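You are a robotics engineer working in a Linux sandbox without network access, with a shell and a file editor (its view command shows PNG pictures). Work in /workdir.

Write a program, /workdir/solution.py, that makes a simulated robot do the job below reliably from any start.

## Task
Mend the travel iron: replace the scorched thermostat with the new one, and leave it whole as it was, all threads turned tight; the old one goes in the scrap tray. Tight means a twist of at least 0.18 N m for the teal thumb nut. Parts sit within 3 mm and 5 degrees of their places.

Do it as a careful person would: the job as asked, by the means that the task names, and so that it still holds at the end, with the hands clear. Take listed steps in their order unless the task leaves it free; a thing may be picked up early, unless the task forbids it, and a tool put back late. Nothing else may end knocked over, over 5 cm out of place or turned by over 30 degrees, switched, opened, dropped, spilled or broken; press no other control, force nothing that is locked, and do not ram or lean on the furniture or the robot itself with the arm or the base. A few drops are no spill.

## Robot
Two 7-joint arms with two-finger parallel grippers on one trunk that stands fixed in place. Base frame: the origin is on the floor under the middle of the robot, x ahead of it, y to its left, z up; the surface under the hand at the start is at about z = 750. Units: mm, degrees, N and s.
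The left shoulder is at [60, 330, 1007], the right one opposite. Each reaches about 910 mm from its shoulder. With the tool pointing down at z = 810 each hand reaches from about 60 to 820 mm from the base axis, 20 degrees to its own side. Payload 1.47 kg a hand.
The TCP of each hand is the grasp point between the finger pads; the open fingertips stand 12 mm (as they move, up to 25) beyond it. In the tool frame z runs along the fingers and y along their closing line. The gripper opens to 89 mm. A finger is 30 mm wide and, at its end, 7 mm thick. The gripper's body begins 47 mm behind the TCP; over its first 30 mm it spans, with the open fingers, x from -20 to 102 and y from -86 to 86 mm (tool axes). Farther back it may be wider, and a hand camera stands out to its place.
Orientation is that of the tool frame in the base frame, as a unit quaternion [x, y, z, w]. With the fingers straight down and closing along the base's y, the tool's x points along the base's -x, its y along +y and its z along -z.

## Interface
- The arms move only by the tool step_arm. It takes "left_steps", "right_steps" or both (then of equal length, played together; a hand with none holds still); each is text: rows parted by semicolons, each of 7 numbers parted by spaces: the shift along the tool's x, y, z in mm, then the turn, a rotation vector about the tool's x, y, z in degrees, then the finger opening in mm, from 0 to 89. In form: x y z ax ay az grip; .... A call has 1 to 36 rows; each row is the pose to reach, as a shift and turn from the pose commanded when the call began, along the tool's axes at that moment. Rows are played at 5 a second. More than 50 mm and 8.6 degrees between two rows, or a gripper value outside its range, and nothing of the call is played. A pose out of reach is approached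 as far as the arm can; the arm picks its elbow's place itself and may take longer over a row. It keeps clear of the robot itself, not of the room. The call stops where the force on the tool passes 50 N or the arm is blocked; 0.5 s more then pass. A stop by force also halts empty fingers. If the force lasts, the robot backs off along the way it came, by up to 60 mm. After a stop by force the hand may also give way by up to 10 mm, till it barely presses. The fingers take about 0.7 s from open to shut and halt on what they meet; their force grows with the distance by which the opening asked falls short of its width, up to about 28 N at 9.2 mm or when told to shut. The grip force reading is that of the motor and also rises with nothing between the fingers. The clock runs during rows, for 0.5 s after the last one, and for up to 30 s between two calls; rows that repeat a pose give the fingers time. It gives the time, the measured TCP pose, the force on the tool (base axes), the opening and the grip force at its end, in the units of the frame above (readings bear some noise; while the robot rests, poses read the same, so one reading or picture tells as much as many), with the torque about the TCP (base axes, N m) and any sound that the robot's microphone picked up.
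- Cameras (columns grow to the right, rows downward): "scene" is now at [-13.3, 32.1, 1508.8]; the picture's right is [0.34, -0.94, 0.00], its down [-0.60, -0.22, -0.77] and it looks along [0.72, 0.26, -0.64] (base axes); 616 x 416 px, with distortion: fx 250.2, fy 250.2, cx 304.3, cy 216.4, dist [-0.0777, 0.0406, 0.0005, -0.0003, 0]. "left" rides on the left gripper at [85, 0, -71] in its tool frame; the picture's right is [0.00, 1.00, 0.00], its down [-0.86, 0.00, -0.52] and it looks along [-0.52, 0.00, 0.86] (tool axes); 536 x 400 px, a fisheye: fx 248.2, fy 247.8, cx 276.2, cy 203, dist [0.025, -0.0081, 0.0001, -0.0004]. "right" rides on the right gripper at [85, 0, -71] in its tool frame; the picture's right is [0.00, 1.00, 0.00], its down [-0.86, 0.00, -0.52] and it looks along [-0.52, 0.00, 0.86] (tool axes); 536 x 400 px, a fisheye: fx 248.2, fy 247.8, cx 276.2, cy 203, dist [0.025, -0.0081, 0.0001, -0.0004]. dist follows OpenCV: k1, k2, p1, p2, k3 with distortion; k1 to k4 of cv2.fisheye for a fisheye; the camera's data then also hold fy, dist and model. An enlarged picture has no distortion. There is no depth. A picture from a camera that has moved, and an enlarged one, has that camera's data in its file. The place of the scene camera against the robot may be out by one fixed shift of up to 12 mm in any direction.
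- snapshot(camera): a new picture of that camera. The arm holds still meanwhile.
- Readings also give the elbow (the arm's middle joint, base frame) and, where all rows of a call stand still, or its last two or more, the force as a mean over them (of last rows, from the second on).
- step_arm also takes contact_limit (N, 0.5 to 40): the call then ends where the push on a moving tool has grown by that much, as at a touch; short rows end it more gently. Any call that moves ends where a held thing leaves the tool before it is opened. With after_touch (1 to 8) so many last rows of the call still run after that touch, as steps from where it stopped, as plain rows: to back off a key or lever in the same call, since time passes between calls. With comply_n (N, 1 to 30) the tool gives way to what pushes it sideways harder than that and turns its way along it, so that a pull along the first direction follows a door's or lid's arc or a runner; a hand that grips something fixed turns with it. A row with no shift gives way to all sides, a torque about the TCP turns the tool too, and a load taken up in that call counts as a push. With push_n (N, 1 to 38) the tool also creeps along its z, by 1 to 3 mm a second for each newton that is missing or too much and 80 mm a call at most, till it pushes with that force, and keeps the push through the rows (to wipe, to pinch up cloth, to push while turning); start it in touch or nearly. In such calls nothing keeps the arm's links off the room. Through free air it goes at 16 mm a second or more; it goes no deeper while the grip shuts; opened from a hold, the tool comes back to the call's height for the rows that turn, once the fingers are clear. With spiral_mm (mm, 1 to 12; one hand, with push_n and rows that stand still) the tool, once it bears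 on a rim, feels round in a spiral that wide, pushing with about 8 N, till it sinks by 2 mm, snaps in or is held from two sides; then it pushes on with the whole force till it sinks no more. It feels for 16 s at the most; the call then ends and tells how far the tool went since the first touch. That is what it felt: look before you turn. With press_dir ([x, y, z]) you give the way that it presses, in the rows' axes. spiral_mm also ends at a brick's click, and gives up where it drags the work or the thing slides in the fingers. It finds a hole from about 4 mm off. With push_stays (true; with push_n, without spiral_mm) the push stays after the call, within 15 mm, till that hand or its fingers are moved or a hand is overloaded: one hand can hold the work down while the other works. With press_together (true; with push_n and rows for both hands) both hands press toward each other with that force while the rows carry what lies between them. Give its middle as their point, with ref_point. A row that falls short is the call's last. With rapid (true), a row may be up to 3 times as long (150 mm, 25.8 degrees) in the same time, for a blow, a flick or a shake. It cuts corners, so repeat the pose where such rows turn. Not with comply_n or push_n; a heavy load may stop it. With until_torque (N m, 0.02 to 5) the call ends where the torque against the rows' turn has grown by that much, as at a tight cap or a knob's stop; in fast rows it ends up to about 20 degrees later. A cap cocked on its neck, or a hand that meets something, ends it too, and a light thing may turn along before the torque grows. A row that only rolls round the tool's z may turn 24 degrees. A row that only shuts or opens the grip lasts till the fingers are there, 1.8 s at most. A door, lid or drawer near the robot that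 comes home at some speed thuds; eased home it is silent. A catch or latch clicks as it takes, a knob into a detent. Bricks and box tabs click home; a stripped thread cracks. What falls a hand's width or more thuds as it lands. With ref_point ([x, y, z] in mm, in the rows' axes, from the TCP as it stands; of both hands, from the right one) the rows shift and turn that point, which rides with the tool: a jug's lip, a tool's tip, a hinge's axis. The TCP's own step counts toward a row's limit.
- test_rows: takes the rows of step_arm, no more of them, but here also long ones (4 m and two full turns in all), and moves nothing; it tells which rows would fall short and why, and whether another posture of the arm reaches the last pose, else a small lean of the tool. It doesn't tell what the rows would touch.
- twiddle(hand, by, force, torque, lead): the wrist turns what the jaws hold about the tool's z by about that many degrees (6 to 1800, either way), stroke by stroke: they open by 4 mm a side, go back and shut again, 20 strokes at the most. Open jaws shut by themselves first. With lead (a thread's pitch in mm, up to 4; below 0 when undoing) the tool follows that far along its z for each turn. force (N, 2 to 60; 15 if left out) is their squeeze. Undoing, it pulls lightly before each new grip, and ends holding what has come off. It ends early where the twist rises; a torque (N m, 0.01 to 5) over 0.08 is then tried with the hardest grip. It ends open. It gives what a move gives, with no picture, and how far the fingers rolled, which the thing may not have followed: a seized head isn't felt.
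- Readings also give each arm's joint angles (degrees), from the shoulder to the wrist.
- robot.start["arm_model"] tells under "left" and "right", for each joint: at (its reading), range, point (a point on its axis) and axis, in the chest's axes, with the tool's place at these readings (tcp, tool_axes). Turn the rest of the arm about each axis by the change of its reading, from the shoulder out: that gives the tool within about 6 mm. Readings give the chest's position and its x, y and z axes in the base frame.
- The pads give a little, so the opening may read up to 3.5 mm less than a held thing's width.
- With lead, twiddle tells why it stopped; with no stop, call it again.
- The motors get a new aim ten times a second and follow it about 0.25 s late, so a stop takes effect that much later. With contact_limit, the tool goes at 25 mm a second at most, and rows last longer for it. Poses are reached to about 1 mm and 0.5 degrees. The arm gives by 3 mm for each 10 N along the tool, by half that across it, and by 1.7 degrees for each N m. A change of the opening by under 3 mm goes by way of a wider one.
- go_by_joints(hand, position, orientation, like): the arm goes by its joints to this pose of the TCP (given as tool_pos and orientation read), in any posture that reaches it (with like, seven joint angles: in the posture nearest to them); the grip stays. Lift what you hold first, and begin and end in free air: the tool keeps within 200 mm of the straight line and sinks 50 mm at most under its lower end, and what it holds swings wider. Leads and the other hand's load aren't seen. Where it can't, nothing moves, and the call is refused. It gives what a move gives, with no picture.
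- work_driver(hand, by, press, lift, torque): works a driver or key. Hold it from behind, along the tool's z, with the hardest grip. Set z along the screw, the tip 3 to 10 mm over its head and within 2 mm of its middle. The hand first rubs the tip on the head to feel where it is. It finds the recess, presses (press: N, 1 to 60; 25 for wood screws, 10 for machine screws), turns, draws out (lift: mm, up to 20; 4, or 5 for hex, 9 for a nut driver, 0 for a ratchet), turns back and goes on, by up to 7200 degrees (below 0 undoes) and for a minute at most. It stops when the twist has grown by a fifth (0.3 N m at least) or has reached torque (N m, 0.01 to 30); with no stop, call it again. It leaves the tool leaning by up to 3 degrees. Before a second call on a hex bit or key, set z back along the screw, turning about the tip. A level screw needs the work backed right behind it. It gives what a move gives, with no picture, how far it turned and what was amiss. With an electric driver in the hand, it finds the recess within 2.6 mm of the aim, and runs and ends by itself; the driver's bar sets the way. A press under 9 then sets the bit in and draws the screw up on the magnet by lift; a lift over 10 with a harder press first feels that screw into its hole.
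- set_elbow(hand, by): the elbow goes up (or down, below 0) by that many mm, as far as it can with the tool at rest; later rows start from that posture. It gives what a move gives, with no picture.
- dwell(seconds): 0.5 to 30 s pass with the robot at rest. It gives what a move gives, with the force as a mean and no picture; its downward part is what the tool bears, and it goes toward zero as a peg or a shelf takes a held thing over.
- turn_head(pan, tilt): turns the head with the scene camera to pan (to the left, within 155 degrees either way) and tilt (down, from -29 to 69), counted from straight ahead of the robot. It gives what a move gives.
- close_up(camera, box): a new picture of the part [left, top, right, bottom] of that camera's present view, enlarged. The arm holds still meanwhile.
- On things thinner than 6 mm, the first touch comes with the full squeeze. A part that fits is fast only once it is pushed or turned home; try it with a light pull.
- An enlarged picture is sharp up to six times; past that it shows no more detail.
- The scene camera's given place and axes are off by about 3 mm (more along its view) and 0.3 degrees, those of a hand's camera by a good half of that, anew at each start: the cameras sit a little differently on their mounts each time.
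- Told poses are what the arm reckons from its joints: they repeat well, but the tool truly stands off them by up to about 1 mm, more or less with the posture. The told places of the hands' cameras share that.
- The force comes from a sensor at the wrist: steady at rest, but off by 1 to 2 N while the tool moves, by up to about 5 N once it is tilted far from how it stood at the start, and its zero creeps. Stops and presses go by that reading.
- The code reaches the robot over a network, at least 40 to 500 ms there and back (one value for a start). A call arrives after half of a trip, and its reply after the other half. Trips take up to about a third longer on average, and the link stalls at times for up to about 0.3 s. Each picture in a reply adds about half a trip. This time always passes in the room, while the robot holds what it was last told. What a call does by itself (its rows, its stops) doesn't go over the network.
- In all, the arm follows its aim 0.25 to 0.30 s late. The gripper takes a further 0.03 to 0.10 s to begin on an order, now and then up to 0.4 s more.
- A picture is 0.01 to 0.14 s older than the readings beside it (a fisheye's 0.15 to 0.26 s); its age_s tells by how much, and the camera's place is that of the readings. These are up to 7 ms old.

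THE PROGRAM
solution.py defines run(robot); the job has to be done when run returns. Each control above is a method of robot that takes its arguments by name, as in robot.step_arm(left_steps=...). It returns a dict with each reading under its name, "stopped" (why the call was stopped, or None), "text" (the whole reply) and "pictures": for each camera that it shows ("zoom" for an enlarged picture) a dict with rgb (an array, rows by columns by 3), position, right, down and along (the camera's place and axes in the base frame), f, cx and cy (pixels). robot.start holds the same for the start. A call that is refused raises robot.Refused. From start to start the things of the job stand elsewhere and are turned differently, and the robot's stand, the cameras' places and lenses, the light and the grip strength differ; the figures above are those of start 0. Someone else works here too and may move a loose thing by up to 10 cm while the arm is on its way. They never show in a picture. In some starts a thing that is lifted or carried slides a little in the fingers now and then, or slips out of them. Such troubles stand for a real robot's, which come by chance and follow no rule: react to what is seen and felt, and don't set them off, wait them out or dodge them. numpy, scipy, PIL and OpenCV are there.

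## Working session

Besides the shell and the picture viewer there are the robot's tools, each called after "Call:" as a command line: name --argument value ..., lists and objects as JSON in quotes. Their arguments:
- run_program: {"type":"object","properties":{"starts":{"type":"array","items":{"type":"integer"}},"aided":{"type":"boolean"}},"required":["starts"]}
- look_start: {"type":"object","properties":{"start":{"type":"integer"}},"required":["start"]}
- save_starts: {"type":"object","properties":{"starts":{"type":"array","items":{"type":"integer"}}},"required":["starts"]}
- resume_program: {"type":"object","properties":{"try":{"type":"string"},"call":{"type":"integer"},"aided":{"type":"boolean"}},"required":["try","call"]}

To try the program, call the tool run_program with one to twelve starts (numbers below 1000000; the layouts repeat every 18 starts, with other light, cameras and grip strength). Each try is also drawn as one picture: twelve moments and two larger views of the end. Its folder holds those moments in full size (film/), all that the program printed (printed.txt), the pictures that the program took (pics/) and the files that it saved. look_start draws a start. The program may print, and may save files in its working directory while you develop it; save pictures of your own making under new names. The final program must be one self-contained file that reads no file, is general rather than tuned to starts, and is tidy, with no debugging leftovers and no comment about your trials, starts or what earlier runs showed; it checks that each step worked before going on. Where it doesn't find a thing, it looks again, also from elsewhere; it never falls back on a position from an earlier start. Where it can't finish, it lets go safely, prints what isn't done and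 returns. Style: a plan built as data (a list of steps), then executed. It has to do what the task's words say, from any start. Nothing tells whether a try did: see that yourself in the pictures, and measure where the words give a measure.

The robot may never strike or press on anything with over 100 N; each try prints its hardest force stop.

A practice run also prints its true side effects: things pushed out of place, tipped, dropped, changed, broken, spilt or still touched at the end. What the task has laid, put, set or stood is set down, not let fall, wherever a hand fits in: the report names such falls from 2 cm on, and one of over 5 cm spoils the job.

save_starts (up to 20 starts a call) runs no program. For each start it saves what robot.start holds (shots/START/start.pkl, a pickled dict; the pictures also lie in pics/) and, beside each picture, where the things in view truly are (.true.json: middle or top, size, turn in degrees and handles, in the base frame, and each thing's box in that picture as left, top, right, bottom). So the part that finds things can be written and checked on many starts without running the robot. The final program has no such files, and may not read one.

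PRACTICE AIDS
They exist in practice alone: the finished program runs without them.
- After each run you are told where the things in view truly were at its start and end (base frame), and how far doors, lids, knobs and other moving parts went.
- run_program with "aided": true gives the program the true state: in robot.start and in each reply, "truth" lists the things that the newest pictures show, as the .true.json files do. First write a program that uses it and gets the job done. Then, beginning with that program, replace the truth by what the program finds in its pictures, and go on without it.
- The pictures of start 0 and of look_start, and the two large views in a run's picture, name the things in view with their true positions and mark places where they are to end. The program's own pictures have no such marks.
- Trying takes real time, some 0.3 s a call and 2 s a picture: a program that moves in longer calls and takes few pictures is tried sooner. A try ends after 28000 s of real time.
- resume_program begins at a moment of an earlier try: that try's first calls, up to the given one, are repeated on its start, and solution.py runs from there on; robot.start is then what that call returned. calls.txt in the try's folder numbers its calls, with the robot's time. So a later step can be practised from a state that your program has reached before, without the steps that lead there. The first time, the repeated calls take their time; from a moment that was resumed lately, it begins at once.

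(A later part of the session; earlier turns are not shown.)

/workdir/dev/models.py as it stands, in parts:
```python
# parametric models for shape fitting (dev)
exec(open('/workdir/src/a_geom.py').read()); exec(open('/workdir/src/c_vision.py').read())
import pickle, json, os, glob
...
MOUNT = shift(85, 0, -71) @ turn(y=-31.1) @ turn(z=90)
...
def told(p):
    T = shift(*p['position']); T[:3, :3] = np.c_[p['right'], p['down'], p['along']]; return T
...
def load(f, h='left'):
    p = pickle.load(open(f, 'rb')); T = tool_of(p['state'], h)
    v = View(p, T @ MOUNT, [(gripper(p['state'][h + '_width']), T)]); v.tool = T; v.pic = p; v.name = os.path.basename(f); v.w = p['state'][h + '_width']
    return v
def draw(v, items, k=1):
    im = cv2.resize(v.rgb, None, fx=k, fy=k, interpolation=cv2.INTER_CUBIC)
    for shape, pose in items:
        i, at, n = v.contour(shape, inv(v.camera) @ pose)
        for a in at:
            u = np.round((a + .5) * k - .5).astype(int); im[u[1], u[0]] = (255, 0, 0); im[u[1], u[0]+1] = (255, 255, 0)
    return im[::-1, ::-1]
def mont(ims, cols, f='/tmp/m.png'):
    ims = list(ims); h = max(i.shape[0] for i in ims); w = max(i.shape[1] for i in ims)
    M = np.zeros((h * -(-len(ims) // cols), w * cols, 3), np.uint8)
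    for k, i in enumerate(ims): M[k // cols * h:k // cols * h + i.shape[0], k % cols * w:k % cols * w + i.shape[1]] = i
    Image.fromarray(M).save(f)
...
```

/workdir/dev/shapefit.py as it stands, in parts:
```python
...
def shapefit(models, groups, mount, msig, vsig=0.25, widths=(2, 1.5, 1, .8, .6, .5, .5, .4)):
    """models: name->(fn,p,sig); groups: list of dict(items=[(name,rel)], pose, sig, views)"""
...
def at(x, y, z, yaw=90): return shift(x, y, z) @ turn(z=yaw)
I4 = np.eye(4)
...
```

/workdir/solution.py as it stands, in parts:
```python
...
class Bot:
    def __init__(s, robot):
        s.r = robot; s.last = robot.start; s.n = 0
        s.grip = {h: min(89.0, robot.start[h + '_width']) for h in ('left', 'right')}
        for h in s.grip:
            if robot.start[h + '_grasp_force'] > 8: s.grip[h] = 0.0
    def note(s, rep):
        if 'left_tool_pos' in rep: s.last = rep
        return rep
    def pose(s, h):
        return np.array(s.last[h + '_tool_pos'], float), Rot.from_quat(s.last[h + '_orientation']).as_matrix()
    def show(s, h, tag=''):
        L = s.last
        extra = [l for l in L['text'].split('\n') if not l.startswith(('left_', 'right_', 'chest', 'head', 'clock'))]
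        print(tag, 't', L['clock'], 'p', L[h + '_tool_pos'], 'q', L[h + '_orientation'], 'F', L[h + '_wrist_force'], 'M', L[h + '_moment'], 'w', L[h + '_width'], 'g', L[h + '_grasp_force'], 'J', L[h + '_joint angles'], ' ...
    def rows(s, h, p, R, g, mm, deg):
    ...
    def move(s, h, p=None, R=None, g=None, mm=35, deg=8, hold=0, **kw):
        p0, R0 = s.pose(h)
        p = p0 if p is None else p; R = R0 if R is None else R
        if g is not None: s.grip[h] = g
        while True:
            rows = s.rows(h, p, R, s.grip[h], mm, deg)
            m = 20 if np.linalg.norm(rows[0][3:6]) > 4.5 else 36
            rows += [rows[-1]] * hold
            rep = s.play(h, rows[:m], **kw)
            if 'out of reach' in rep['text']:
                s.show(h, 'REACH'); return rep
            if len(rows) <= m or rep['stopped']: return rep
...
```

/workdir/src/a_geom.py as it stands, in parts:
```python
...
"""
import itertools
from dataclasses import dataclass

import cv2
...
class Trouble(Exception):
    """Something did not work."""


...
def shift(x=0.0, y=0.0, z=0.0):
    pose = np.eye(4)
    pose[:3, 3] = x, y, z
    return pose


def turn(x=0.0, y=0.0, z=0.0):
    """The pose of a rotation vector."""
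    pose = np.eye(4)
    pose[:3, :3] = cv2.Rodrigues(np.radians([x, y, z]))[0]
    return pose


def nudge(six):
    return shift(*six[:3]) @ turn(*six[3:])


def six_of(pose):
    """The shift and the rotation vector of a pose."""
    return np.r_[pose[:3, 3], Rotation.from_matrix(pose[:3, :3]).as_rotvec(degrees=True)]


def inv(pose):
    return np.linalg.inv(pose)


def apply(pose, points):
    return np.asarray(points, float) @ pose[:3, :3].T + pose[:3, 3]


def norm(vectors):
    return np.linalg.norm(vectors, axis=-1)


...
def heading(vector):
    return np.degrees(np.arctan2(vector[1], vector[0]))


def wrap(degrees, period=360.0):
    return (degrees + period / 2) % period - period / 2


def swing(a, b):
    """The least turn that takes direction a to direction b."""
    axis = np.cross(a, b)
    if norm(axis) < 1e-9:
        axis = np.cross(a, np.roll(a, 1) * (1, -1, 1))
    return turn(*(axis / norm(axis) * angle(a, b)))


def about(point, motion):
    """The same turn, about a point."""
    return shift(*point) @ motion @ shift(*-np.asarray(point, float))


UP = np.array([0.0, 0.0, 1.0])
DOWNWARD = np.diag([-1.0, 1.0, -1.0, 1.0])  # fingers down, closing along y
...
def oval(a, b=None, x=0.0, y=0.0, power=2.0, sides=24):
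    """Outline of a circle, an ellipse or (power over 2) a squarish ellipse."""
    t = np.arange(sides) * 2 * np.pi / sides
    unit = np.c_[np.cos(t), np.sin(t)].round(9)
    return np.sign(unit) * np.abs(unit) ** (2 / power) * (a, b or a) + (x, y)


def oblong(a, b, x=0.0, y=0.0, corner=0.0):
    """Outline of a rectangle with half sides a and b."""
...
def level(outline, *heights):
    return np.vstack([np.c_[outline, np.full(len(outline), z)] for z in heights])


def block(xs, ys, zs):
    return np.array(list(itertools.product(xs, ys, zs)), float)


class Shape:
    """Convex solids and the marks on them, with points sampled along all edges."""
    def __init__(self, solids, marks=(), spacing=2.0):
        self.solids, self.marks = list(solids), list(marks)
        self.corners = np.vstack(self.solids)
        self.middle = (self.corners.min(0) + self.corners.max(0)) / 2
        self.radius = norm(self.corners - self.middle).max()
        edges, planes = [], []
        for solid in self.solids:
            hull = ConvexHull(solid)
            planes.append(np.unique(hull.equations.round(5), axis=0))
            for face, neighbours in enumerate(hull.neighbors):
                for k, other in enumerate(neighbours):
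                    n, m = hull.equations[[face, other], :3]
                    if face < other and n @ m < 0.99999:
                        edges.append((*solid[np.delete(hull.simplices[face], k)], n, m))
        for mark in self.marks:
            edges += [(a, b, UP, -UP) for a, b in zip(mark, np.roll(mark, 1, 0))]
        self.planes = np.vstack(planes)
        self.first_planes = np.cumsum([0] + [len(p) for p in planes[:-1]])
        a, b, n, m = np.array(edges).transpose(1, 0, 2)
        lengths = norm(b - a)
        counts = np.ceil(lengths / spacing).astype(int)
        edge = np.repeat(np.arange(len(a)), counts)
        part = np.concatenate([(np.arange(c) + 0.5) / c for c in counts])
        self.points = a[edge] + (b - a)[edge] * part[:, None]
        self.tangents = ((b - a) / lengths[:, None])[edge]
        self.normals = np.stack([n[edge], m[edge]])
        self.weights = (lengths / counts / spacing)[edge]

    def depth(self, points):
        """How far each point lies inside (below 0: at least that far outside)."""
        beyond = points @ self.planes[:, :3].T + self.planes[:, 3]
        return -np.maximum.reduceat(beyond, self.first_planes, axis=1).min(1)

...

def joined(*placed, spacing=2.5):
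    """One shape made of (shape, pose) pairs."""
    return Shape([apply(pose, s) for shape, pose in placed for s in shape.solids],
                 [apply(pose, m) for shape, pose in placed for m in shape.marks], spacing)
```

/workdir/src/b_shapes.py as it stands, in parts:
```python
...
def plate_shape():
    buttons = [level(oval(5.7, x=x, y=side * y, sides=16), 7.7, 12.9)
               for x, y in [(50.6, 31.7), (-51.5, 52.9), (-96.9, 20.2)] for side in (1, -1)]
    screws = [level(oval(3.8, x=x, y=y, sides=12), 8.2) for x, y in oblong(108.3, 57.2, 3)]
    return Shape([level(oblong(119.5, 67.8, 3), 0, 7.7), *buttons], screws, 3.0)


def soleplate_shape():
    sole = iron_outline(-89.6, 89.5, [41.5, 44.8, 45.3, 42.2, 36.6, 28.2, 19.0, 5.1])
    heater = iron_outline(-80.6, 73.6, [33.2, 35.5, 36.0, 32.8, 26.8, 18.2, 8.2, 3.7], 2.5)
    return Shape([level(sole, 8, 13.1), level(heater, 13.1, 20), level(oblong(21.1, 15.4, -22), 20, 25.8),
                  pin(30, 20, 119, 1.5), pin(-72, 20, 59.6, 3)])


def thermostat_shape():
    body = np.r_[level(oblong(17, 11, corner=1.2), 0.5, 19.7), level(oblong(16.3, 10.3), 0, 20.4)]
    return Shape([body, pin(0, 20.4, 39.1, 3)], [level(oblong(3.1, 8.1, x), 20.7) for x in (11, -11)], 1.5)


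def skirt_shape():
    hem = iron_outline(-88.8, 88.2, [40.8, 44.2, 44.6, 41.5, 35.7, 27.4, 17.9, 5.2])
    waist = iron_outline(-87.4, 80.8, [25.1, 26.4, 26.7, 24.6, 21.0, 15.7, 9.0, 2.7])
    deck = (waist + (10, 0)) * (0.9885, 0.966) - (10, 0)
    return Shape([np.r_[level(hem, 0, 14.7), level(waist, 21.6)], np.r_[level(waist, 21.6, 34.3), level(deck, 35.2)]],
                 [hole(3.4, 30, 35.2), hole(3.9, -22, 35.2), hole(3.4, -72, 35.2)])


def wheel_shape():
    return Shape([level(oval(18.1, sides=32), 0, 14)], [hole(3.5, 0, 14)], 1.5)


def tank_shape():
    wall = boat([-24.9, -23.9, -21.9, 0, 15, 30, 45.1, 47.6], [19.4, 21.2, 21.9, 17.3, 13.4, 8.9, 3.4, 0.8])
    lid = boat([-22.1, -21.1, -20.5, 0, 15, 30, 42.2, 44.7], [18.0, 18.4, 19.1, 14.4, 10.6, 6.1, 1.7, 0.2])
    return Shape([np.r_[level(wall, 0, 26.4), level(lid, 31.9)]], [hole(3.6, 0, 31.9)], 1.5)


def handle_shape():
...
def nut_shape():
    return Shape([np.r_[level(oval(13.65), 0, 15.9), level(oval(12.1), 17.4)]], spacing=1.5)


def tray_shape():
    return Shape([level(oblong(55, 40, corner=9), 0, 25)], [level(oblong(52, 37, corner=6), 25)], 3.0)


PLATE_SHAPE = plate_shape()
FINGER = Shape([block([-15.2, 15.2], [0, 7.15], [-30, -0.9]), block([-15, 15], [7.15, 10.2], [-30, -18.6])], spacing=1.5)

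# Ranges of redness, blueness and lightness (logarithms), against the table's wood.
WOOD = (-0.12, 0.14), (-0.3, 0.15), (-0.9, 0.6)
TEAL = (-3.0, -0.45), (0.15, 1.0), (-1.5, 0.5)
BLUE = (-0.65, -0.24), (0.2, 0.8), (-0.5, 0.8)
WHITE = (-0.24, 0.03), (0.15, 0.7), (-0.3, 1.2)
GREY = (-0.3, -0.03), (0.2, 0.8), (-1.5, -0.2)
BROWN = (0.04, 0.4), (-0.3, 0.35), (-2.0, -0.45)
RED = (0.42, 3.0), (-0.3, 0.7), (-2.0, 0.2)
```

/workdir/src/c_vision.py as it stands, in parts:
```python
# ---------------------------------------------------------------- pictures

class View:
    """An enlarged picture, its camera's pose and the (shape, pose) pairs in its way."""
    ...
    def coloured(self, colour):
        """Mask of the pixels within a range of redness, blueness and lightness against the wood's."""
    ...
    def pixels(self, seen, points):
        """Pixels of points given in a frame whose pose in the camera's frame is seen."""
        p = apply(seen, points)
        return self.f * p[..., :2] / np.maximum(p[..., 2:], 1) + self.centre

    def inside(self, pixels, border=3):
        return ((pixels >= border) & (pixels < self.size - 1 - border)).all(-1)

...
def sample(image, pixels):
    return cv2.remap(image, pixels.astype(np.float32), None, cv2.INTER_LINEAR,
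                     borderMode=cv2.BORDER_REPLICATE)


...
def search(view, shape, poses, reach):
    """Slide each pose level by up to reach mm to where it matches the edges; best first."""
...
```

View /tmp/m.png

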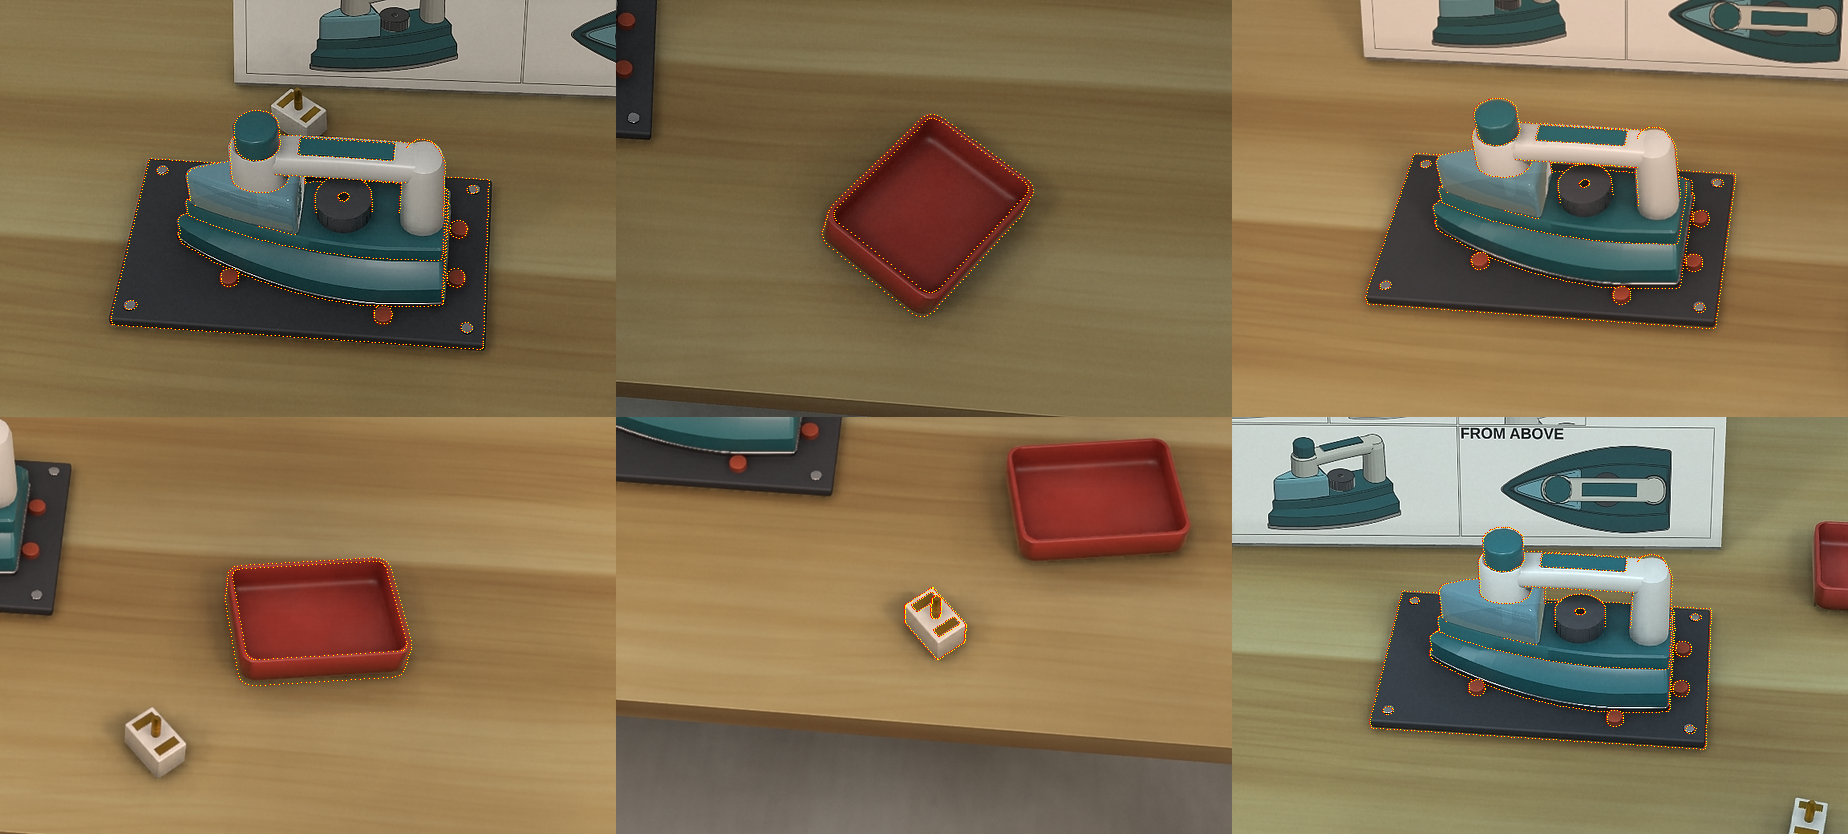

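```bash
cd /workdir && cat > dev/t2.py <<'E'
__name__='x'
exec(open('/workdir/dev/shapefit.py').read()); exec(open('/workdir/src/b_shapes.py').read())
W=joined((PLATE_SHAPE,np.eye(4)),(soleplate_shape(),np.eye(4)),(skirt_shape(),shift(z=13)),(wheel_shape(),shift(-22,0,48)),(tank_shape(),shift(30,0,48)),(handle_shape(),shift(30,0,48)),(nut_shape(),shift(30,0,108)))
def tray(p):
    a, b, c, a0, b0, h, wall,c0 = p
    return [np.r_[level(oblong(a0, b0, corner=c0), 0), level(oblong(a, b, corner=c), h - 2, h)]], [level(oblong(a - wall, b - wall, corner=c - wall), h)]
G=[];ims=[]
for st,X,Y,t in ((1,743,202,(768,-19,123)),(13,693,52,(559,-22,50)),(17,543,102,(430,-183,139)),(5,593,202,(529,-90,99)),(9,693,102,(813,-150,-90)),(6,643,102,(650,-153,93))):
    D='/workdir/runs/007_start%d/'%st
    L=lambda n:(lambda p:View(p,told(p)))(pickle.load(open(D+n+'.pkl','rb')))
    z=L('scene_iron'); I=at(X,Y,750)
    p,q=fit([z],W,search(z,W,[I],30)[0],[8,8,8,.1,.1,3],4); off=I[:3,3]-p[:3,3]; print(st,off,q)
    v=L('scene_tray'); v.tool=shift(*off)@v.camera@inv(MOUNT)
    G.append(dict(items=[('tray', I4)], pose=at(t[0],t[1],750,t[2]), sig=[1.5, 1.5, .3, .05, .05, .5], views=[v]))
    if os.path.exists(D+'right_tray.pkl'):
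        G.append(dict(items=[('tray', I4)], pose=at(t[0],t[1],750,t[2]), sig=[1.5, 1.5, 1.5, .05, .05, .5], views=[load(D+'right_tray.pkl','right')]))
    v=L('scene_wide'); v.camera=shift(*off)@v.camera
    g=np.dstack(np.meshgrid(np.arange(1100,250,-3.),np.arange(900,-600,-3.),[750],indexing='ij')).reshape(-1,3)
    g=np.stack(np.meshgrid(np.arange(1100,250,-3.),np.arange(900,-600,-3.),indexing='ij'),-1); g=np.insert(g,2,750,-1)
    px=v.pixels(inv(v.camera),g); o=sample(v.rgb,px); m=sample(v.coloured(WOOD).astype(np.uint8),px)*v.inside(px); o[m==0,2]=255; ims.append(o)
m, P2, S = shapefit(dict(tray=(tray,[55,40,9,50,35,25,3,6],[1,1,3,3,3,.2,1,3])), G, np.zeros(6), [0]*6, vsig=.35, widths=(3, 2.5, 2, 1.5, 1.2, 1, .8, .6, .5, .5, .4))
mont(ims+[draw(g['views'][0],[(S['tray'],g['fit'])])[60:400,50:550] for g in G[:3]],3)
E
python dev/t2.py
```

```text
1 [-0.92 -4.53  0.32] 0.8893638348307749Traceback (most recent call last):
  File "/workdir/dev/t2.py", line 13, in <module>
    v=L('scene_tray'); v.tool=shift(*off)@v.camera@inv(MOUNT)
  File "/workdir/dev/t2.py", line 10, in <lambda>
    L=lambda n:(lambda p:View(p,told(p)))(pickle.load(open(D+n+'.pkl','rb')))
                                                      ~~~~^^^^^^^^^^^^^^^^^
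FileNotFoundError: [Errno 2] No such file or directory: '/workdir/runs/007_start1/scene_tray.pkl'
```

View /tmp/m.png

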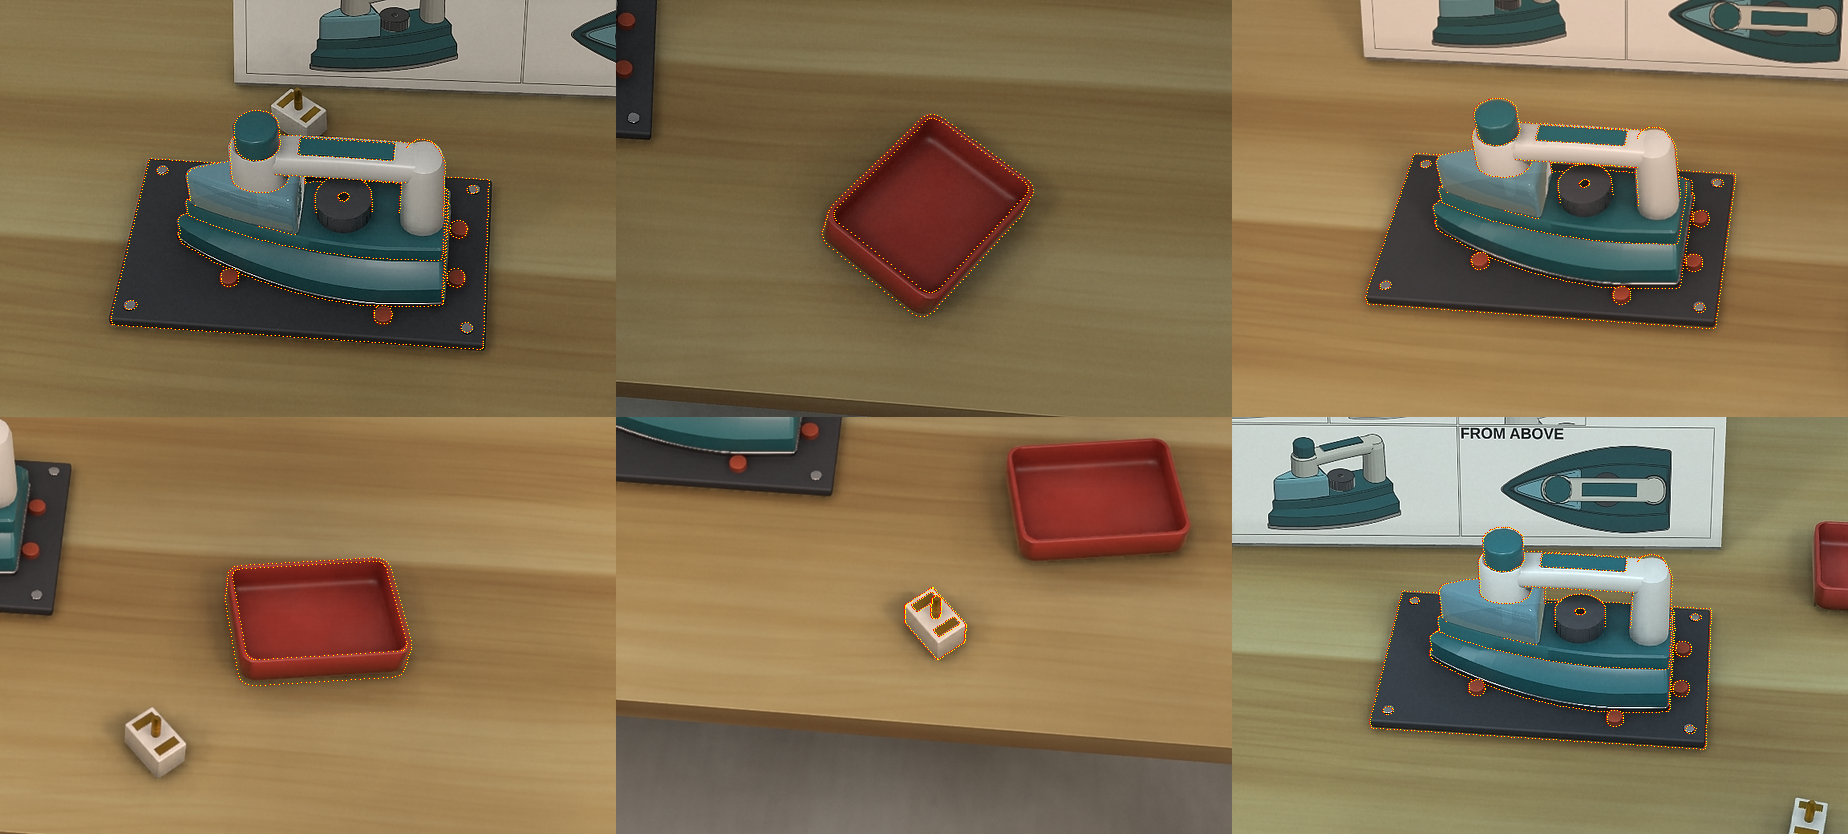

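```bash
cd /workdir && sed -i "s/v=L('scene_tray');/v=L('scene_tray' if os.path.exists(D+'scene_tray.pkl') else 'scene_thermostat' if st in (5,6) else 'scene_wide');/" dev/t2.py && python dev/t2.py
```

```text
1 [-0.92 -4.53  0.32] 0.8893638348307749
13 [ 5.65 -9.47  1.73] 0.9181134721140742
17 [10.62  1.87 -7.21] 0.899005732965377
5 [-9.79  6.31  4.21] 0.8980623599002419
9 [0.74 6.   3.42] 0.9231000014188637
6 [-11.85   6.44   0.98] 0.9269163532587136
mount None [-0.  0. -0. -0. -0.  0.] +- [0. 0. 0. 0. 0. 0.]
tray [53.64, 38.56, 6.59, 52.51, 37.55, 24.99, 0.01, 8.71]
['tray'] [770.97 -18.69 749.99] [ 0.02 -0.02  0.31] [0.89] view rms 0.09
['tray'] [559.32 -22.01 750.2 ] [ 0.06  0.02 -0.42] [0.91] view rms 0.16
['tray'] [561.43 -21.05 743.64] [-0.01  0.12 -0.58] [0.85] view rms 0.22
['tray'] [ 431.05 -182.71  750.42] [0.04 0.05 0.1 ] [0.84] view rms 0.33
['tray'] [ 431.98 -183.14  749.09] [ 0.07  0.06 -0.  ] [0.89] view rms 0.07
['tray'] [529.58 -91.36 749.81] [-0.05 -0.02  0.11] [0.92] view rms 0.16
['tray'] [530.6  -89.44 747.41] [0.04 0.01 0.28] [0.82] view rms 0.1
['tray'] [ 812.79 -148.86  750.08] [-0.02  0.    0.41] [0.86] view rms 0.07
['tray'] [ 651.71 -154.27  749.93] [-0.05  0.01 -0.29] [0.92] view rms 0.09
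```

View /tmp/m.png

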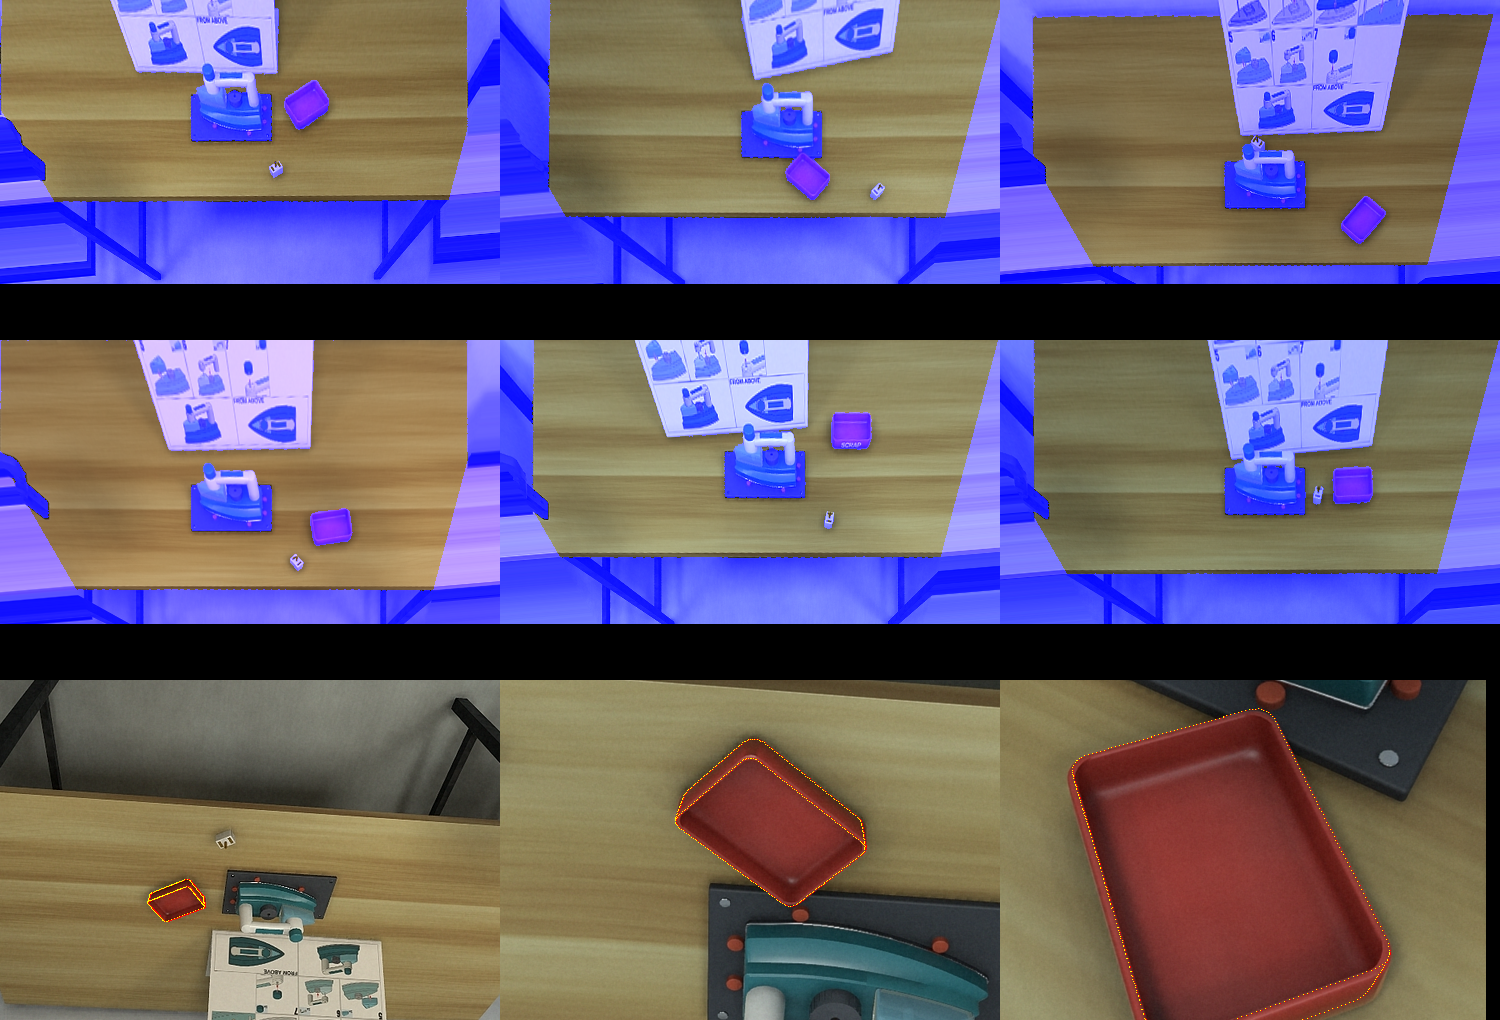

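```bash
cd /workdir && python - <<'E'
s=open('dev/t2.py').read()
s=s.replace("level(oblong(a, b, corner=c), h - 2, h)]], [level(oblong(a - wall, b - wall, corner=c - wall), h)]","level(oblong(a, b, corner=c), wall, h)]], []")
s=s.replace("[55,40,9,50,35,25,3,6],[1,1,3,3,3,.2,1,3]","[55,40,9,52,37,24,4,6],[.2,.2,3,3,3,1,1,3]")
s=s.replace("mont(ims+[draw(g['views'][0],[(S['tray'],g['fit'])])[60:400,50:550] for g in G[:3]],3)","mont([draw(g['views'][0],[(S['tray'],g['fit'])]) for g in (G[2],G[4],G[6])],3)")
open('dev/t2.py','w').write(s)
E
python dev/t2.py | tail -10
```

```text
tray [54.53, 39.6, 9.23, 53.14, 37.67, 23.59, 4.5, 7.56]
['tray'] [771.45 -18.56 750.  ] [ 0.01 -0.01  0.18] [1.0] view rms 0.11
['tray'] [559.37 -22.04 750.13] [ 0.   -0.01 -0.41] [1.0] view rms 0.1
['tray'] [559.01 -21.62 746.41] [ 0.01  0.02 -0.55] [0.99] view rms 0.11
['tray'] [ 431.74 -183.56  749.88] [-0.01  0.02  0.07] [0.85] view rms 0.11
['tray'] [ 429.33 -183.78  752.12] [-0.02  0.01  0.04] [0.99] view rms 0.07
['tray'] [529.03 -90.55 750.17] [0.   0.   0.16] [0.85] view rms 0.13
['tray'] [528.61 -91.36 750.53] [0.01 0.01 0.25] [0.99] view rms 0.05
['tray'] [ 813.71 -149.33  749.92] [-0.    0.01  0.01] [0.99] view rms 0.07
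['tray'] [ 651.83 -153.65  750.08] [ 0.    0.01 -0.23] [0.9] view rms 0.09
```

```bash
cd /workdir && python - <<'E'
s=open('src/a_geom.py').read()
s=s.replace('''import itertools
from dataclasses import dataclass
''','''import functools
import itertools
from dataclasses import dataclass
''')
s=s.replace('''    """Something did not work."""
''','''    """The job can't go on."""


class Mishap(Exception):
    """A move did not work out; it is worth looking again and trying anew."""
''')
s=s.replace('''        self.weights = (lengths / counts / spacing)[edge]
''','''        self.weights = (lengths / counts / spacing)[edge]
        skin = np.r_[self.corners, self.points]
        self.skin = skin[np.unique((skin / 6).round(), axis=0, return_index=True)[1]]
''')
s=s.replace('''def joined(*placed''','''def gap(a, pose_a, b, pose_b):
    """About how far two shapes are apart (below 0: how deep in each other)."""
    b_in_a = inv(pose_a) @ pose_b
    least = -a.depth(apply(b_in_a, [b.middle]))[0] - b.radius
    if least > 30:
        return least
    return -max(a.depth(apply(b_in_a, b.skin)).max(), b.depth(apply(inv(b_in_a), a.skin)).max())


def joined(*placed''')
s=s.replace('''UP = np.array''','''def raised(pose, by):
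    return shift(z=by) @ pose


UP = np.array''')
open('src/a_geom.py','w').write(s)
s=open('src/b_shapes.py').read()
s=s.replace("Shape([level(oblong(55, 40, corner=9), 0, 25)], [level(oblong(52, 37, corner=6), 25)], 3.0)","Shape([np.r_[level(oblong(53.1, 37.7, corner=7.6), 0),\n                        level(oblong(54.5, 39.6, corner=9.2), 4.5, 23.6)]], spacing=3.0)")
i=s.index('PLATE_SHAPE = '); j=s.index('# Ranges of')
s=s[:i]+'''def tray_walls():
    return Shape([level(oblong(1.5, 40, x), 0, 25) for x in (53.5, -53.5)]
                 + [level(oblong(55, 1.5, 0, y), 0, 25) for y in (38.5, -38.5)], spacing=5.0)


'''+s[j:]
s+='''

@dataclass(eq=False)
class Grip:
    pose: np.ndarray  # of the tool, in the part's frame
    width: float
    exact: bool = True  # good for fitting the part into the iron


@dataclass(eq=False)
class Thing:
    name: str
    shape: Shape
    colour: tuple
    period: int = 360  # it looks the same after this turn; 0 if it is round
    seat: np.ndarray = None  # its pose in the iron
    lift: float = 0.0  # how far over its seat it is clear of the pins
    grips: tuple = ()
    slant: float = 0.0  # how far its nose dips on the table
    walls: Shape = None  # if it is hollow


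def from_above(x, z, width):
    return [Grip(shift(x, 0, z) @ turn(z=yaw) @ DOWNWARD, width) for yaw in (0, 180)]


def all_round(z, width):
    return [Grip(shift(z=z) @ turn(z=yaw) @ DOWNWARD, width) for yaw in range(0, 360, 30)]


def thermostat_grips():
    return [Grip(shift(z=8.3 + abs(lean) / 8) @ turn(z=yaw) @ turn(y=lean) @ shift(z=24.7) @ DOWNWARD,
                 34 if yaw % 180 else 22, exact=lean == yaw % 180 == 0)
            for yaw in (0, 90, 180, 270) for lean in (0, 15, -15, 30, -30, 45, -45)]


PLATE = Thing("iron's stand", plate_shape(), GREY)
TRAY = Thing("scrap tray", tray_shape(), RED, 180, walls=tray_walls())
SOLE = Thing("soleplate", soleplate_shape(), GREY, seat=np.eye(4))
OLD = Thing("scorched thermostat", thermostat_shape(), BROWN, 180, shift(-22, 0, 20), 55, thermostat_grips())
NEW = Thing("new thermostat", OLD.shape, WHITE, 180, OLD.seat, OLD.lift, OLD.grips)
SKIRT = Thing("skirt", skirt_shape(), TEAL, 360, shift(0, 0, 13), 116, from_above(-14, 45, 54.3))
WHEEL = Thing("heat wheel", wheel_shape(), GREY, 0, shift(-22, 0, 48), 40, all_round(27, 33))
TANK = Thing("water tank", tank_shape(), BLUE, 360, shift(30, 0, 48), 83, from_above(-12, 32, 43.2))
HANDLE = Thing("handle", handle_shape(), WHITE, 360, shift(30, 0, 48), 52, from_above(-52, 64, 25), slant=17)
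NUT = Thing("thumb nut", nut_shape(), TEAL, 0, shift(30, 0, 108), 28, all_round(28, 26.7))
TRAY_FLOOR = 4.0
'''
open('src/b_shapes.py','w').write(s)
E
cat > src/d_arm.py <<'E'


# ---------------------------------------------------------------- the arms

MOUNT = shift(85, 0, -71) @ turn(y=-31.2) @ turn(z=90)  # a hand's camera in its tool frame
FINGER = Shape([block([-15.2, 15.2], [0, 7.15], [-30, -0.9]),
                block([-15, 15], [7.15, 10.2], [-30, -18.6])], spacing=1.5)


def fingertip(opening):
    """How far the fingertips stand beyond the TCP."""
    return np.sqrt(55 ** 2 - (opening / 2 - 9) ** 2) - 30.3


@functools.lru_cache(maxsize=None)
def hand_shape(opening, whole=True):
    """Fingers and gripper body; if whole, also the camera and the wrist."""
    half, tip = opening / 2, fingertip(opening)
    finger = block([-15, 15], [half, half + 10], [tip - 50, tip])
    links = np.r_[block([-20, 20], [half + 3, half + 20], [tip - 32]),
                  block([-20, 20], [8, 55 + 0.7 * half], [-50, -77])]
    solids = [block([-20, 34], [-50, 50], [-90, -44]), finger, finger * (1, -1, 1), links, links * (1, -1, 1)]
    if whole:
        solids += [block([20, 105], [-25, 25], [-150, -55]), level(oval(40, 64, sides=12), -150, -77),
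                   level(oval(48, sides=12), -290, -150)]
    return Shape(solids, spacing=8.0)


def span_box(camera, lens, points, margin):
    """The box in a camera's picture that holds these points, with margin degrees to spare."""
    x, y, z = apply(inv(camera), points).T
    off_axis = np.hypot(x, y) + 1e-9
    if lens["model"] == "fisheye":
        radius = np.arctan2(off_axis, z)
    else:
        radius = np.minimum(off_axis / np.maximum(z, 1), 1.5)
    radius *= 1 + lens["dist"][0] * radius ** 2 + lens["dist"][1] * radius ** 4
    pixels = lens["f"] * (np.array([x, y]) * radius / off_axis).T + (lens["cx"], lens["cy"])
    size = np.array(lens["rgb"].shape[1::-1])
    half = np.minimum(np.maximum(np.ptp(pixels, axis=0) / 2 + lens["f"] * np.radians(margin), size / 12), size / 2)
    middle = np.clip((pixels.min(0) + pixels.max(0)) / 2, half, size - half)
    return [int(v) for v in np.r_[middle - half, middle + half]]


class Arm:
    """One arm with its gripper and camera."""

    def __init__(self, robot, name):
        self.robot, self.name = robot, name
        self.side = 1 if name == "left" else -1
        self.shoulder = np.array([60, 330 * self.side, 1007])
        self.aside = shift(330, 560 * self.side, 1020) @ turn(z=100 * self.side) @ DOWNWARD
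        self.lens = robot.start["pictures"][name]
        self.mount, self.calibrated = MOUNT, False
        self.load = self.hold = None  # the thing held and its pose in the tool frame
        self.read(robot.start)
        self.aim, self.opening = self.pose, min(self.width, 89)

    def read(self, reply):
        self.pose = shift(*reply[self.name + "_tool_pos"])
        self.pose[:3, :3] = Rotation.from_quat(reply[self.name + "_orientation"]).as_matrix()
        self.width = reply[self.name + "_width"]
        self.force = np.array(reply[self.name + "_wrist_force"])
        self.torque = np.array(reply[self.name + "_moment"])
        self.roll = self.side * reply[self.name + "_joint angles"][6]
        return reply

    def bearing(self, pose):
        return heading(pose[:3, 3] - self.shoulder)

    def roll_at(self, pose):
        """About where the last joint stands in this pose."""
        return wrap(heading((swing(pose[:3, 2], -UP) @ pose)[:3, 0]) - self.bearing(pose))

    def spare_reach(self, pose):
        """How much farther the arm could stretch in this pose."""
        x, y, z = apply(inv(pose), self.shoulder)
        return 647 - np.hypot(np.hypot(x, y) - 76, z + 247)

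    def raise_elbow(self):
        """Go aside, into the posture that reaches farthest."""
        like = [-self.side * self.bearing(self.aside), -15, 0, 75, 0, 60, self.side * self.roll_at(self.aside)]
        self.read(self.robot.go_by_joints(
            hand=self.name, position=self.aside[:3, 3].tolist(), like=[float(v) for v in like],
            orientation=Rotation.from_matrix(self.aside[:3, :3]).as_quat().tolist()))
        self.aim = self.pose

    def between(self, start, end, stride):
        """Poses along the straight way, turning the way that the last joint allows."""
        lean = swing(start[:3, 2], end[:3, 2])
        twist = -six_of(inv(lean @ start) @ end)[5]
        roll = self.roll + twist - wrap(self.bearing(end) - self.bearing(start))
        if abs(twist) > 20:
            twist += wrap(roll) - roll
        way, lean = end[:3, 3] - start[:3, 3], six_of(lean)[3:]
        count = int(max(norm(way) / stride, np.hypot(twist, norm(lean)) / 7)) + 1
        return [shift(*way * t) @ about(start[:3, 3], turn(*lean * t)) @ start @ turn(z=-twist * t)
                for t in np.arange(1, count + 1) / count]

    def play(self, poses, **options):
        """Play poses as rows; gives why that stopped early, or None."""
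        for first in range(0, len(poses), 20):
            rows = [np.r_[six_of(inv(self.aim) @ pose), self.opening] for pose in poses[first:first + 20]]
            text = "; ".join(" ".join(f"{v:.2f}" for v in row) for row in rows)
            reply = self.read(self.robot.step_arm(**{self.name + "_steps": text}, **options))
            if reply["stopped"] or "out of reach" in reply["text"]:
                self.aim = self.pose
                return reply["stopped"] or "out of reach"
            self.aim = self.aim @ nudge(rows[-1][:6])
        return None

    def go(self, target, stride=30):
        stopped = self.play(self.between(self.aim, target, stride))
        if stopped:
            raise Mishap(f"the {self.name} arm stopped on its way: {stopped}")

    def feel(self, target, limit):
        """Creep toward the target; tells whether it met something."""
        return bool(self.play(self.between(self.aim, target, 4), contact_limit=limit))

    def rest(self):
        """Let the arm come to rest, and keep the reckoned aim true to the readings."""
        self.play([self.aim])
        if norm(self.force) < 4:
            self.aim = self.aim @ nudge(0.4 * six_of(inv(self.aim) @ self.pose))

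    def grip(self, opening):
        self.opening = min(opening, 89)
        self.play([self.aim])

    def twiddle(self, **how):
        reply = self.read(self.robot.twiddle(hand=self.name, **how))
        self.aim = self.pose
        self.opening = 0 if reply[self.name + "_grasp_force"] > 5 else self.width
        return reply

    def look(self, points, margin, blockers):
        """An enlarged picture of these points."""
        self.rest()
        camera = self.pose @ self.mount
        reply = self.robot.close_up(camera=self.name, box=span_box(camera, self.lens, points, margin))
        return View(reply["pictures"]["zoom"], camera, [(hand_shape(round(self.width), False), self.pose), *blockers])

    def finger_sights(self):
        """Pictures of both fingers at several openings: (view, finger's pose in the tool frame)."""
        sights = []
        for opening in (20, 50, 89):
            self.grip(opening)
            tip = fingertip(self.width)
            view = self.look(apply(self.pose, block([-15, 15], [-55, 55], [tip - 25, tip])), 4, [])
            view.blockers = [(Shape([block([-16, 16], [-70, 70], [-50, tip - 26])], spacing=50), self.pose)]
            sights += [(view, turn(z=yaw) @ shift(0, self.width / 2, tip)) for yaw in (0, 180)]
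        return sights
E
cat > dev/e8.py <<'E'


def run(robot):
    import pickle
    from PIL import Image
    L, R = Arm(robot, 'left'), Arm(robot, 'right')
    def sh(a, t):
        r = robot.dwell(seconds=.5); print(t, r['clock'], r[a.name + '_tool_pos'], r[a.name + '_joint angles'], round(a.side * a.roll_at(a.pose)), round(a.spare_reach(a.pose)))
    for a in (L, R):
        try: a.raise_elbow()
        except robot.Refused as e:
            print('refused', e); a.go(a.aside); sh(a, 'aside'); a.raise_elbow()
        sh(a, 'up')
    robot.turn_head(pan=5, tilt=50)
    r = robot.close_up(camera='scene', box=[0, 0, 616, 416]); print([k for k in r]); Image.fromarray(r['pictures']['zoom']['rgb']).save('s.png')
    r = robot.close_up(camera='left', box=[200, 50, 300, 350]); print({k: v if k != 'rgb' else v.shape for k, v in r['pictures']['zoom'].items()})
    for a in (L, R):
        for p, yaw, lean in (([693, 30, 924], 90, 0), ([400, 300, 860], 270, 0), ([813, 100, 950], 165, 30)):
            if lean and a is L: continue
            try: a.go(shift(p[0], (p[1] if a is L else max(p[1], 150) * -1), p[2]) @ turn(z=yaw * a.side) @ turn(y=lean) @ DOWNWARD)
            except Mishap as e: print(e)
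            sh(a, 'p')
        a.go(a.aside); sh(a, 'aside')
E
cat src/a_geom.py src/b_shapes.py src/c_vision.py src/d_arm.py dev/e8.py > solution.py; python -c "
import time;t=time.time();import solution as s;print(time.time()-t,[(t.name,len(t.shape.skin),len(t.shape.planes)) for t in (s.PLATE,s.SOLE,s.SKIRT,s.HANDLE)],len(s.hand_shape(40).skin))"; grep joints runs/008_start13/printed.txt; grep "\[320, 480" runs/008_start13/printed.txt
```

```text
0.4706258773803711 [("iron's stand", 348, 114), ('soleplate', 426, 102), ('skirt', 494, 118), ('handle', 477, 214)] 964
joints 12.7 [560.3, 330.0, 979.9] [-0.1, 5.4, 0.2, 108.3, -0.1, 66.3, -89.9] [139.9, 330.0, 1294.0]
joints 56.7 [559.7, -329.7, 980.3] [-0.5, 5.3, 0.5, 108.4, 0.0, 66.3, -90.0] [139.1, -330.0, 1293.8]
[320, 480, 1090] 51.3 [321.5, 481.9, 1089.3] [-16.3, -34.6, -9.8, 127.4, -5.3, 86.9, -114.3] [-61.9, 304.1, 1277.0]
[320, 480, 1090] 95.6 [321.1, -479.7, 1090.5] [-13.4, -35.0, -11.3, 127.2, -6.6, 87.4, -112.4] [-64.9, -311.0, 1277.0]
```

Call:
run_program --starts '[13,3]' --aided true

```text
start 13: the program ran to its end; ended at 61 s after 26 calls; force stops 0; side effects: none; picture: runs/010_start13/film.png
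truly, at the start (base frame, mm): new thermostat middle [518.0, -227.0, 770.0], turned 135.0 degrees; teal iron skirt middle [693.0, 52.0, 780.0], turned -90.0 degrees; grey heat wheel middle [693.0, 30.0, 805.0], turned -90.0 degrees; blue water tank middle [693.0, 93.0, 814.0], turned -90.0 degrees; white iron handle middle [693.0, 33.0, 828.0], turned -90.0 degrees; teal thumb nut middle [693.0, 82.0, 867.0], turned -90.0 degrees; scrap tray top [559.0, -22.0, 754.0], turned 50.0 degrees; scrap tray middle [559.0, -22.0, 762.0], turned 50.0 degrees; iron soleplate middle [693.0, 52.0, 813.0], turned -90.0 degrees
truly, at the end (base frame, mm): new thermostat middle [518.0, -227.0, 770.0], turned 135.0 degrees; teal iron skirt middle [693.0, 52.0, 780.0], turned -90.0 degrees; grey heat wheel middle [693.0, 30.0, 805.0], turned -90.0 degrees; blue water tank middle [693.0, 93.0, 814.0], turned -90.0 degrees; white iron handle middle [693.0, 33.0, 828.0], turned -90.0 degrees; teal thumb nut middle [693.0, 82.0, 867.0], turned -90.0 degrees; scrap tray top [559.0, -22.0, 754.0], turned 50.0 degrees
up 3.7 [329.5, 559.7, 1019.7] [12.6, -34.8, -42.2, 130.6, -22.9, 77.6, -99.1] -121 267
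up 7.1 [329.7, -560.1, 1019.8] [12.7, -34.5, -42.2, 130.3, -22.8, 77.8, -99.2] -121 265
['stopped', 'text', '0.97 times; it has an f, cx and cy of its own', 'truth', 'pictures']
{'position': array([ 342.8,  477.3, 1090.3]), 'right': array([-0.9857, -0.1685, -0.0019]), 'down': array([-0.1456,  0.8459,  0.513 ]), 'along': array([-0.0849,  0.506 , -0.8584]), 'f': 377.4, 'cx': 315.5, 'cy': 274.7, 'age_s': 0.173, 'rgb': (536, 536, 3)}
p 17.1 [694.3, 31.7, 922.1] [29.2, 61.7, -14.5, 30.4, 12.7, 89.1, -67.9] -65 0
p 25.3 [400.8, 300.6, 860.0] [45.9, -19.5, -41.7, 151.1, -18.1, 45.3, 109.1] 95 362
aside 33.3 [330.5, 560.1, 1020.2] [52.6, -70.8, -53.9, 125.9, -52.2, 105.1, -69.9] -120 265
p 39.2 [692.7, -150.6, 921.5] [29.5, 43.0, -22.4, 65.3, 15.1, 74.6, -81.5] -74 42
p 47.4 [400.3, -300.8, 858.9] [46.0, -19.4, -41.7, 151.3, -18.7, 45.1, 109.4] 95 363
p 52.6 [813.4, -150.4, 947.9] [28.3, 46.1, -23.7, 67.7, 25.0, 40.5, -14.1] -2 48
aside 60.4 [330.7, -559.8, 1020.3] [13.1, -35.0, -42.1, 130.6, -23.7, 77.6, -98.2] -120 267

start 3: the program ran to its end; ended at 60 s after 26 calls; force stops 0; side effects: none; picture: runs/010_start3/film.png
truly, at the start (base frame, mm): new thermostat middle [657.0, -37.0, 770.0], turned 79.0 degrees; teal iron skirt middle [643.0, 152.0, 780.0], turned -90.0 degrees; grey heat wheel middle [643.0, 130.0, 805.0], turned -90.0 degrees; blue water tank middle [643.0, 193.0, 814.0], turned -90.0 degrees; white iron handle middle [643.0, 133.0, 828.0], turned -90.0 degrees; teal thumb nut middle [643.0, 182.0, 867.0], turned -90.0 degrees; scrap tray top [763.0, -100.0, 754.0], turned -90.0 degrees
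truly, at the end (base frame, mm): new thermostat middle [657.0, -37.0, 770.0], turned 79.0 degrees; teal iron skirt middle [643.0, 152.0, 780.0], turned -90.0 degrees; grey heat wheel middle [643.0, 130.0, 805.0], turned -90.0 degrees; blue water tank middle [643.0, 193.0, 814.0], turned -90.0 degrees; white iron handle middle [643.0, 133.0, 828.0], turned -90.0 degrees; teal thumb nut middle [643.0, 182.0, 867.0], turned -90.0 degrees; scrap tray top [763.0, -100.0, 754.0], turned -90.0 degrees
up 3.9 [331.0, 559.1, 1020.0] [12.8, -34.3, -42.1, 130.3, -22.8, 77.7, -98.8] -120 266
up 7.5 [330.4, -560.3, 1020.2] [12.7, -34.4, -42.2, 130.3, -22.7, 77.6, -99.3] -121 265
['stopped', 'text', '0.96 times; it has an f, cx and cy of its own', 'truth', 'pictures']
{'position': array([ 344.6,  475.7, 1090.4]), 'right': array([-0.9848, -0.1741,  0.0029]), 'down': array([-0.1474,  0.8422,  0.5188]), 'along': array([-0.0927,  0.5104, -0.8549]), 'f': 377.4, 'cx': 315.5, 'cy': 274.7, 'age_s': 0.21, 'rgb': (536, 536, 3)}
p 17.0 [692.2, 31.3, 926.0] [30.0, 59.3, -14.8, 34.3, 12.7, 87.5, -68.4] -65 1
p 24.6 [399.4, 301.0, 861.1] [44.1, -19.7, -39.8, 151.5, -18.0, 45.1, 108.7] 95 365
aside 32.9 [329.1, 560.6, 1019.7] [51.5, -70.6, -53.9, 126.2, -51.7, 104.3, -70.7] -121 267
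p 38.4 [695.1, -151.9, 923.1] [28.9, 43.2, -22.2, 64.8, 15.6, 74.7, -81.3] -74 41
p 46.9 [401.9, -300.6, 858.9] [46.6, -19.4, -42.4, 151.1, -18.7, 44.9, 109.4] 95 363
p 52.0 [815.0, -153.3, 948.3] [27.7, 46.0, -23.1, 67.7, 24.9, 40.3, -14.0] -1 48
aside 59.7 [330.4, -559.0, 1020.2] [13.2, -35.1, -42.3, 130.7, -23.5, 77.7, -97.9] -120 267
```

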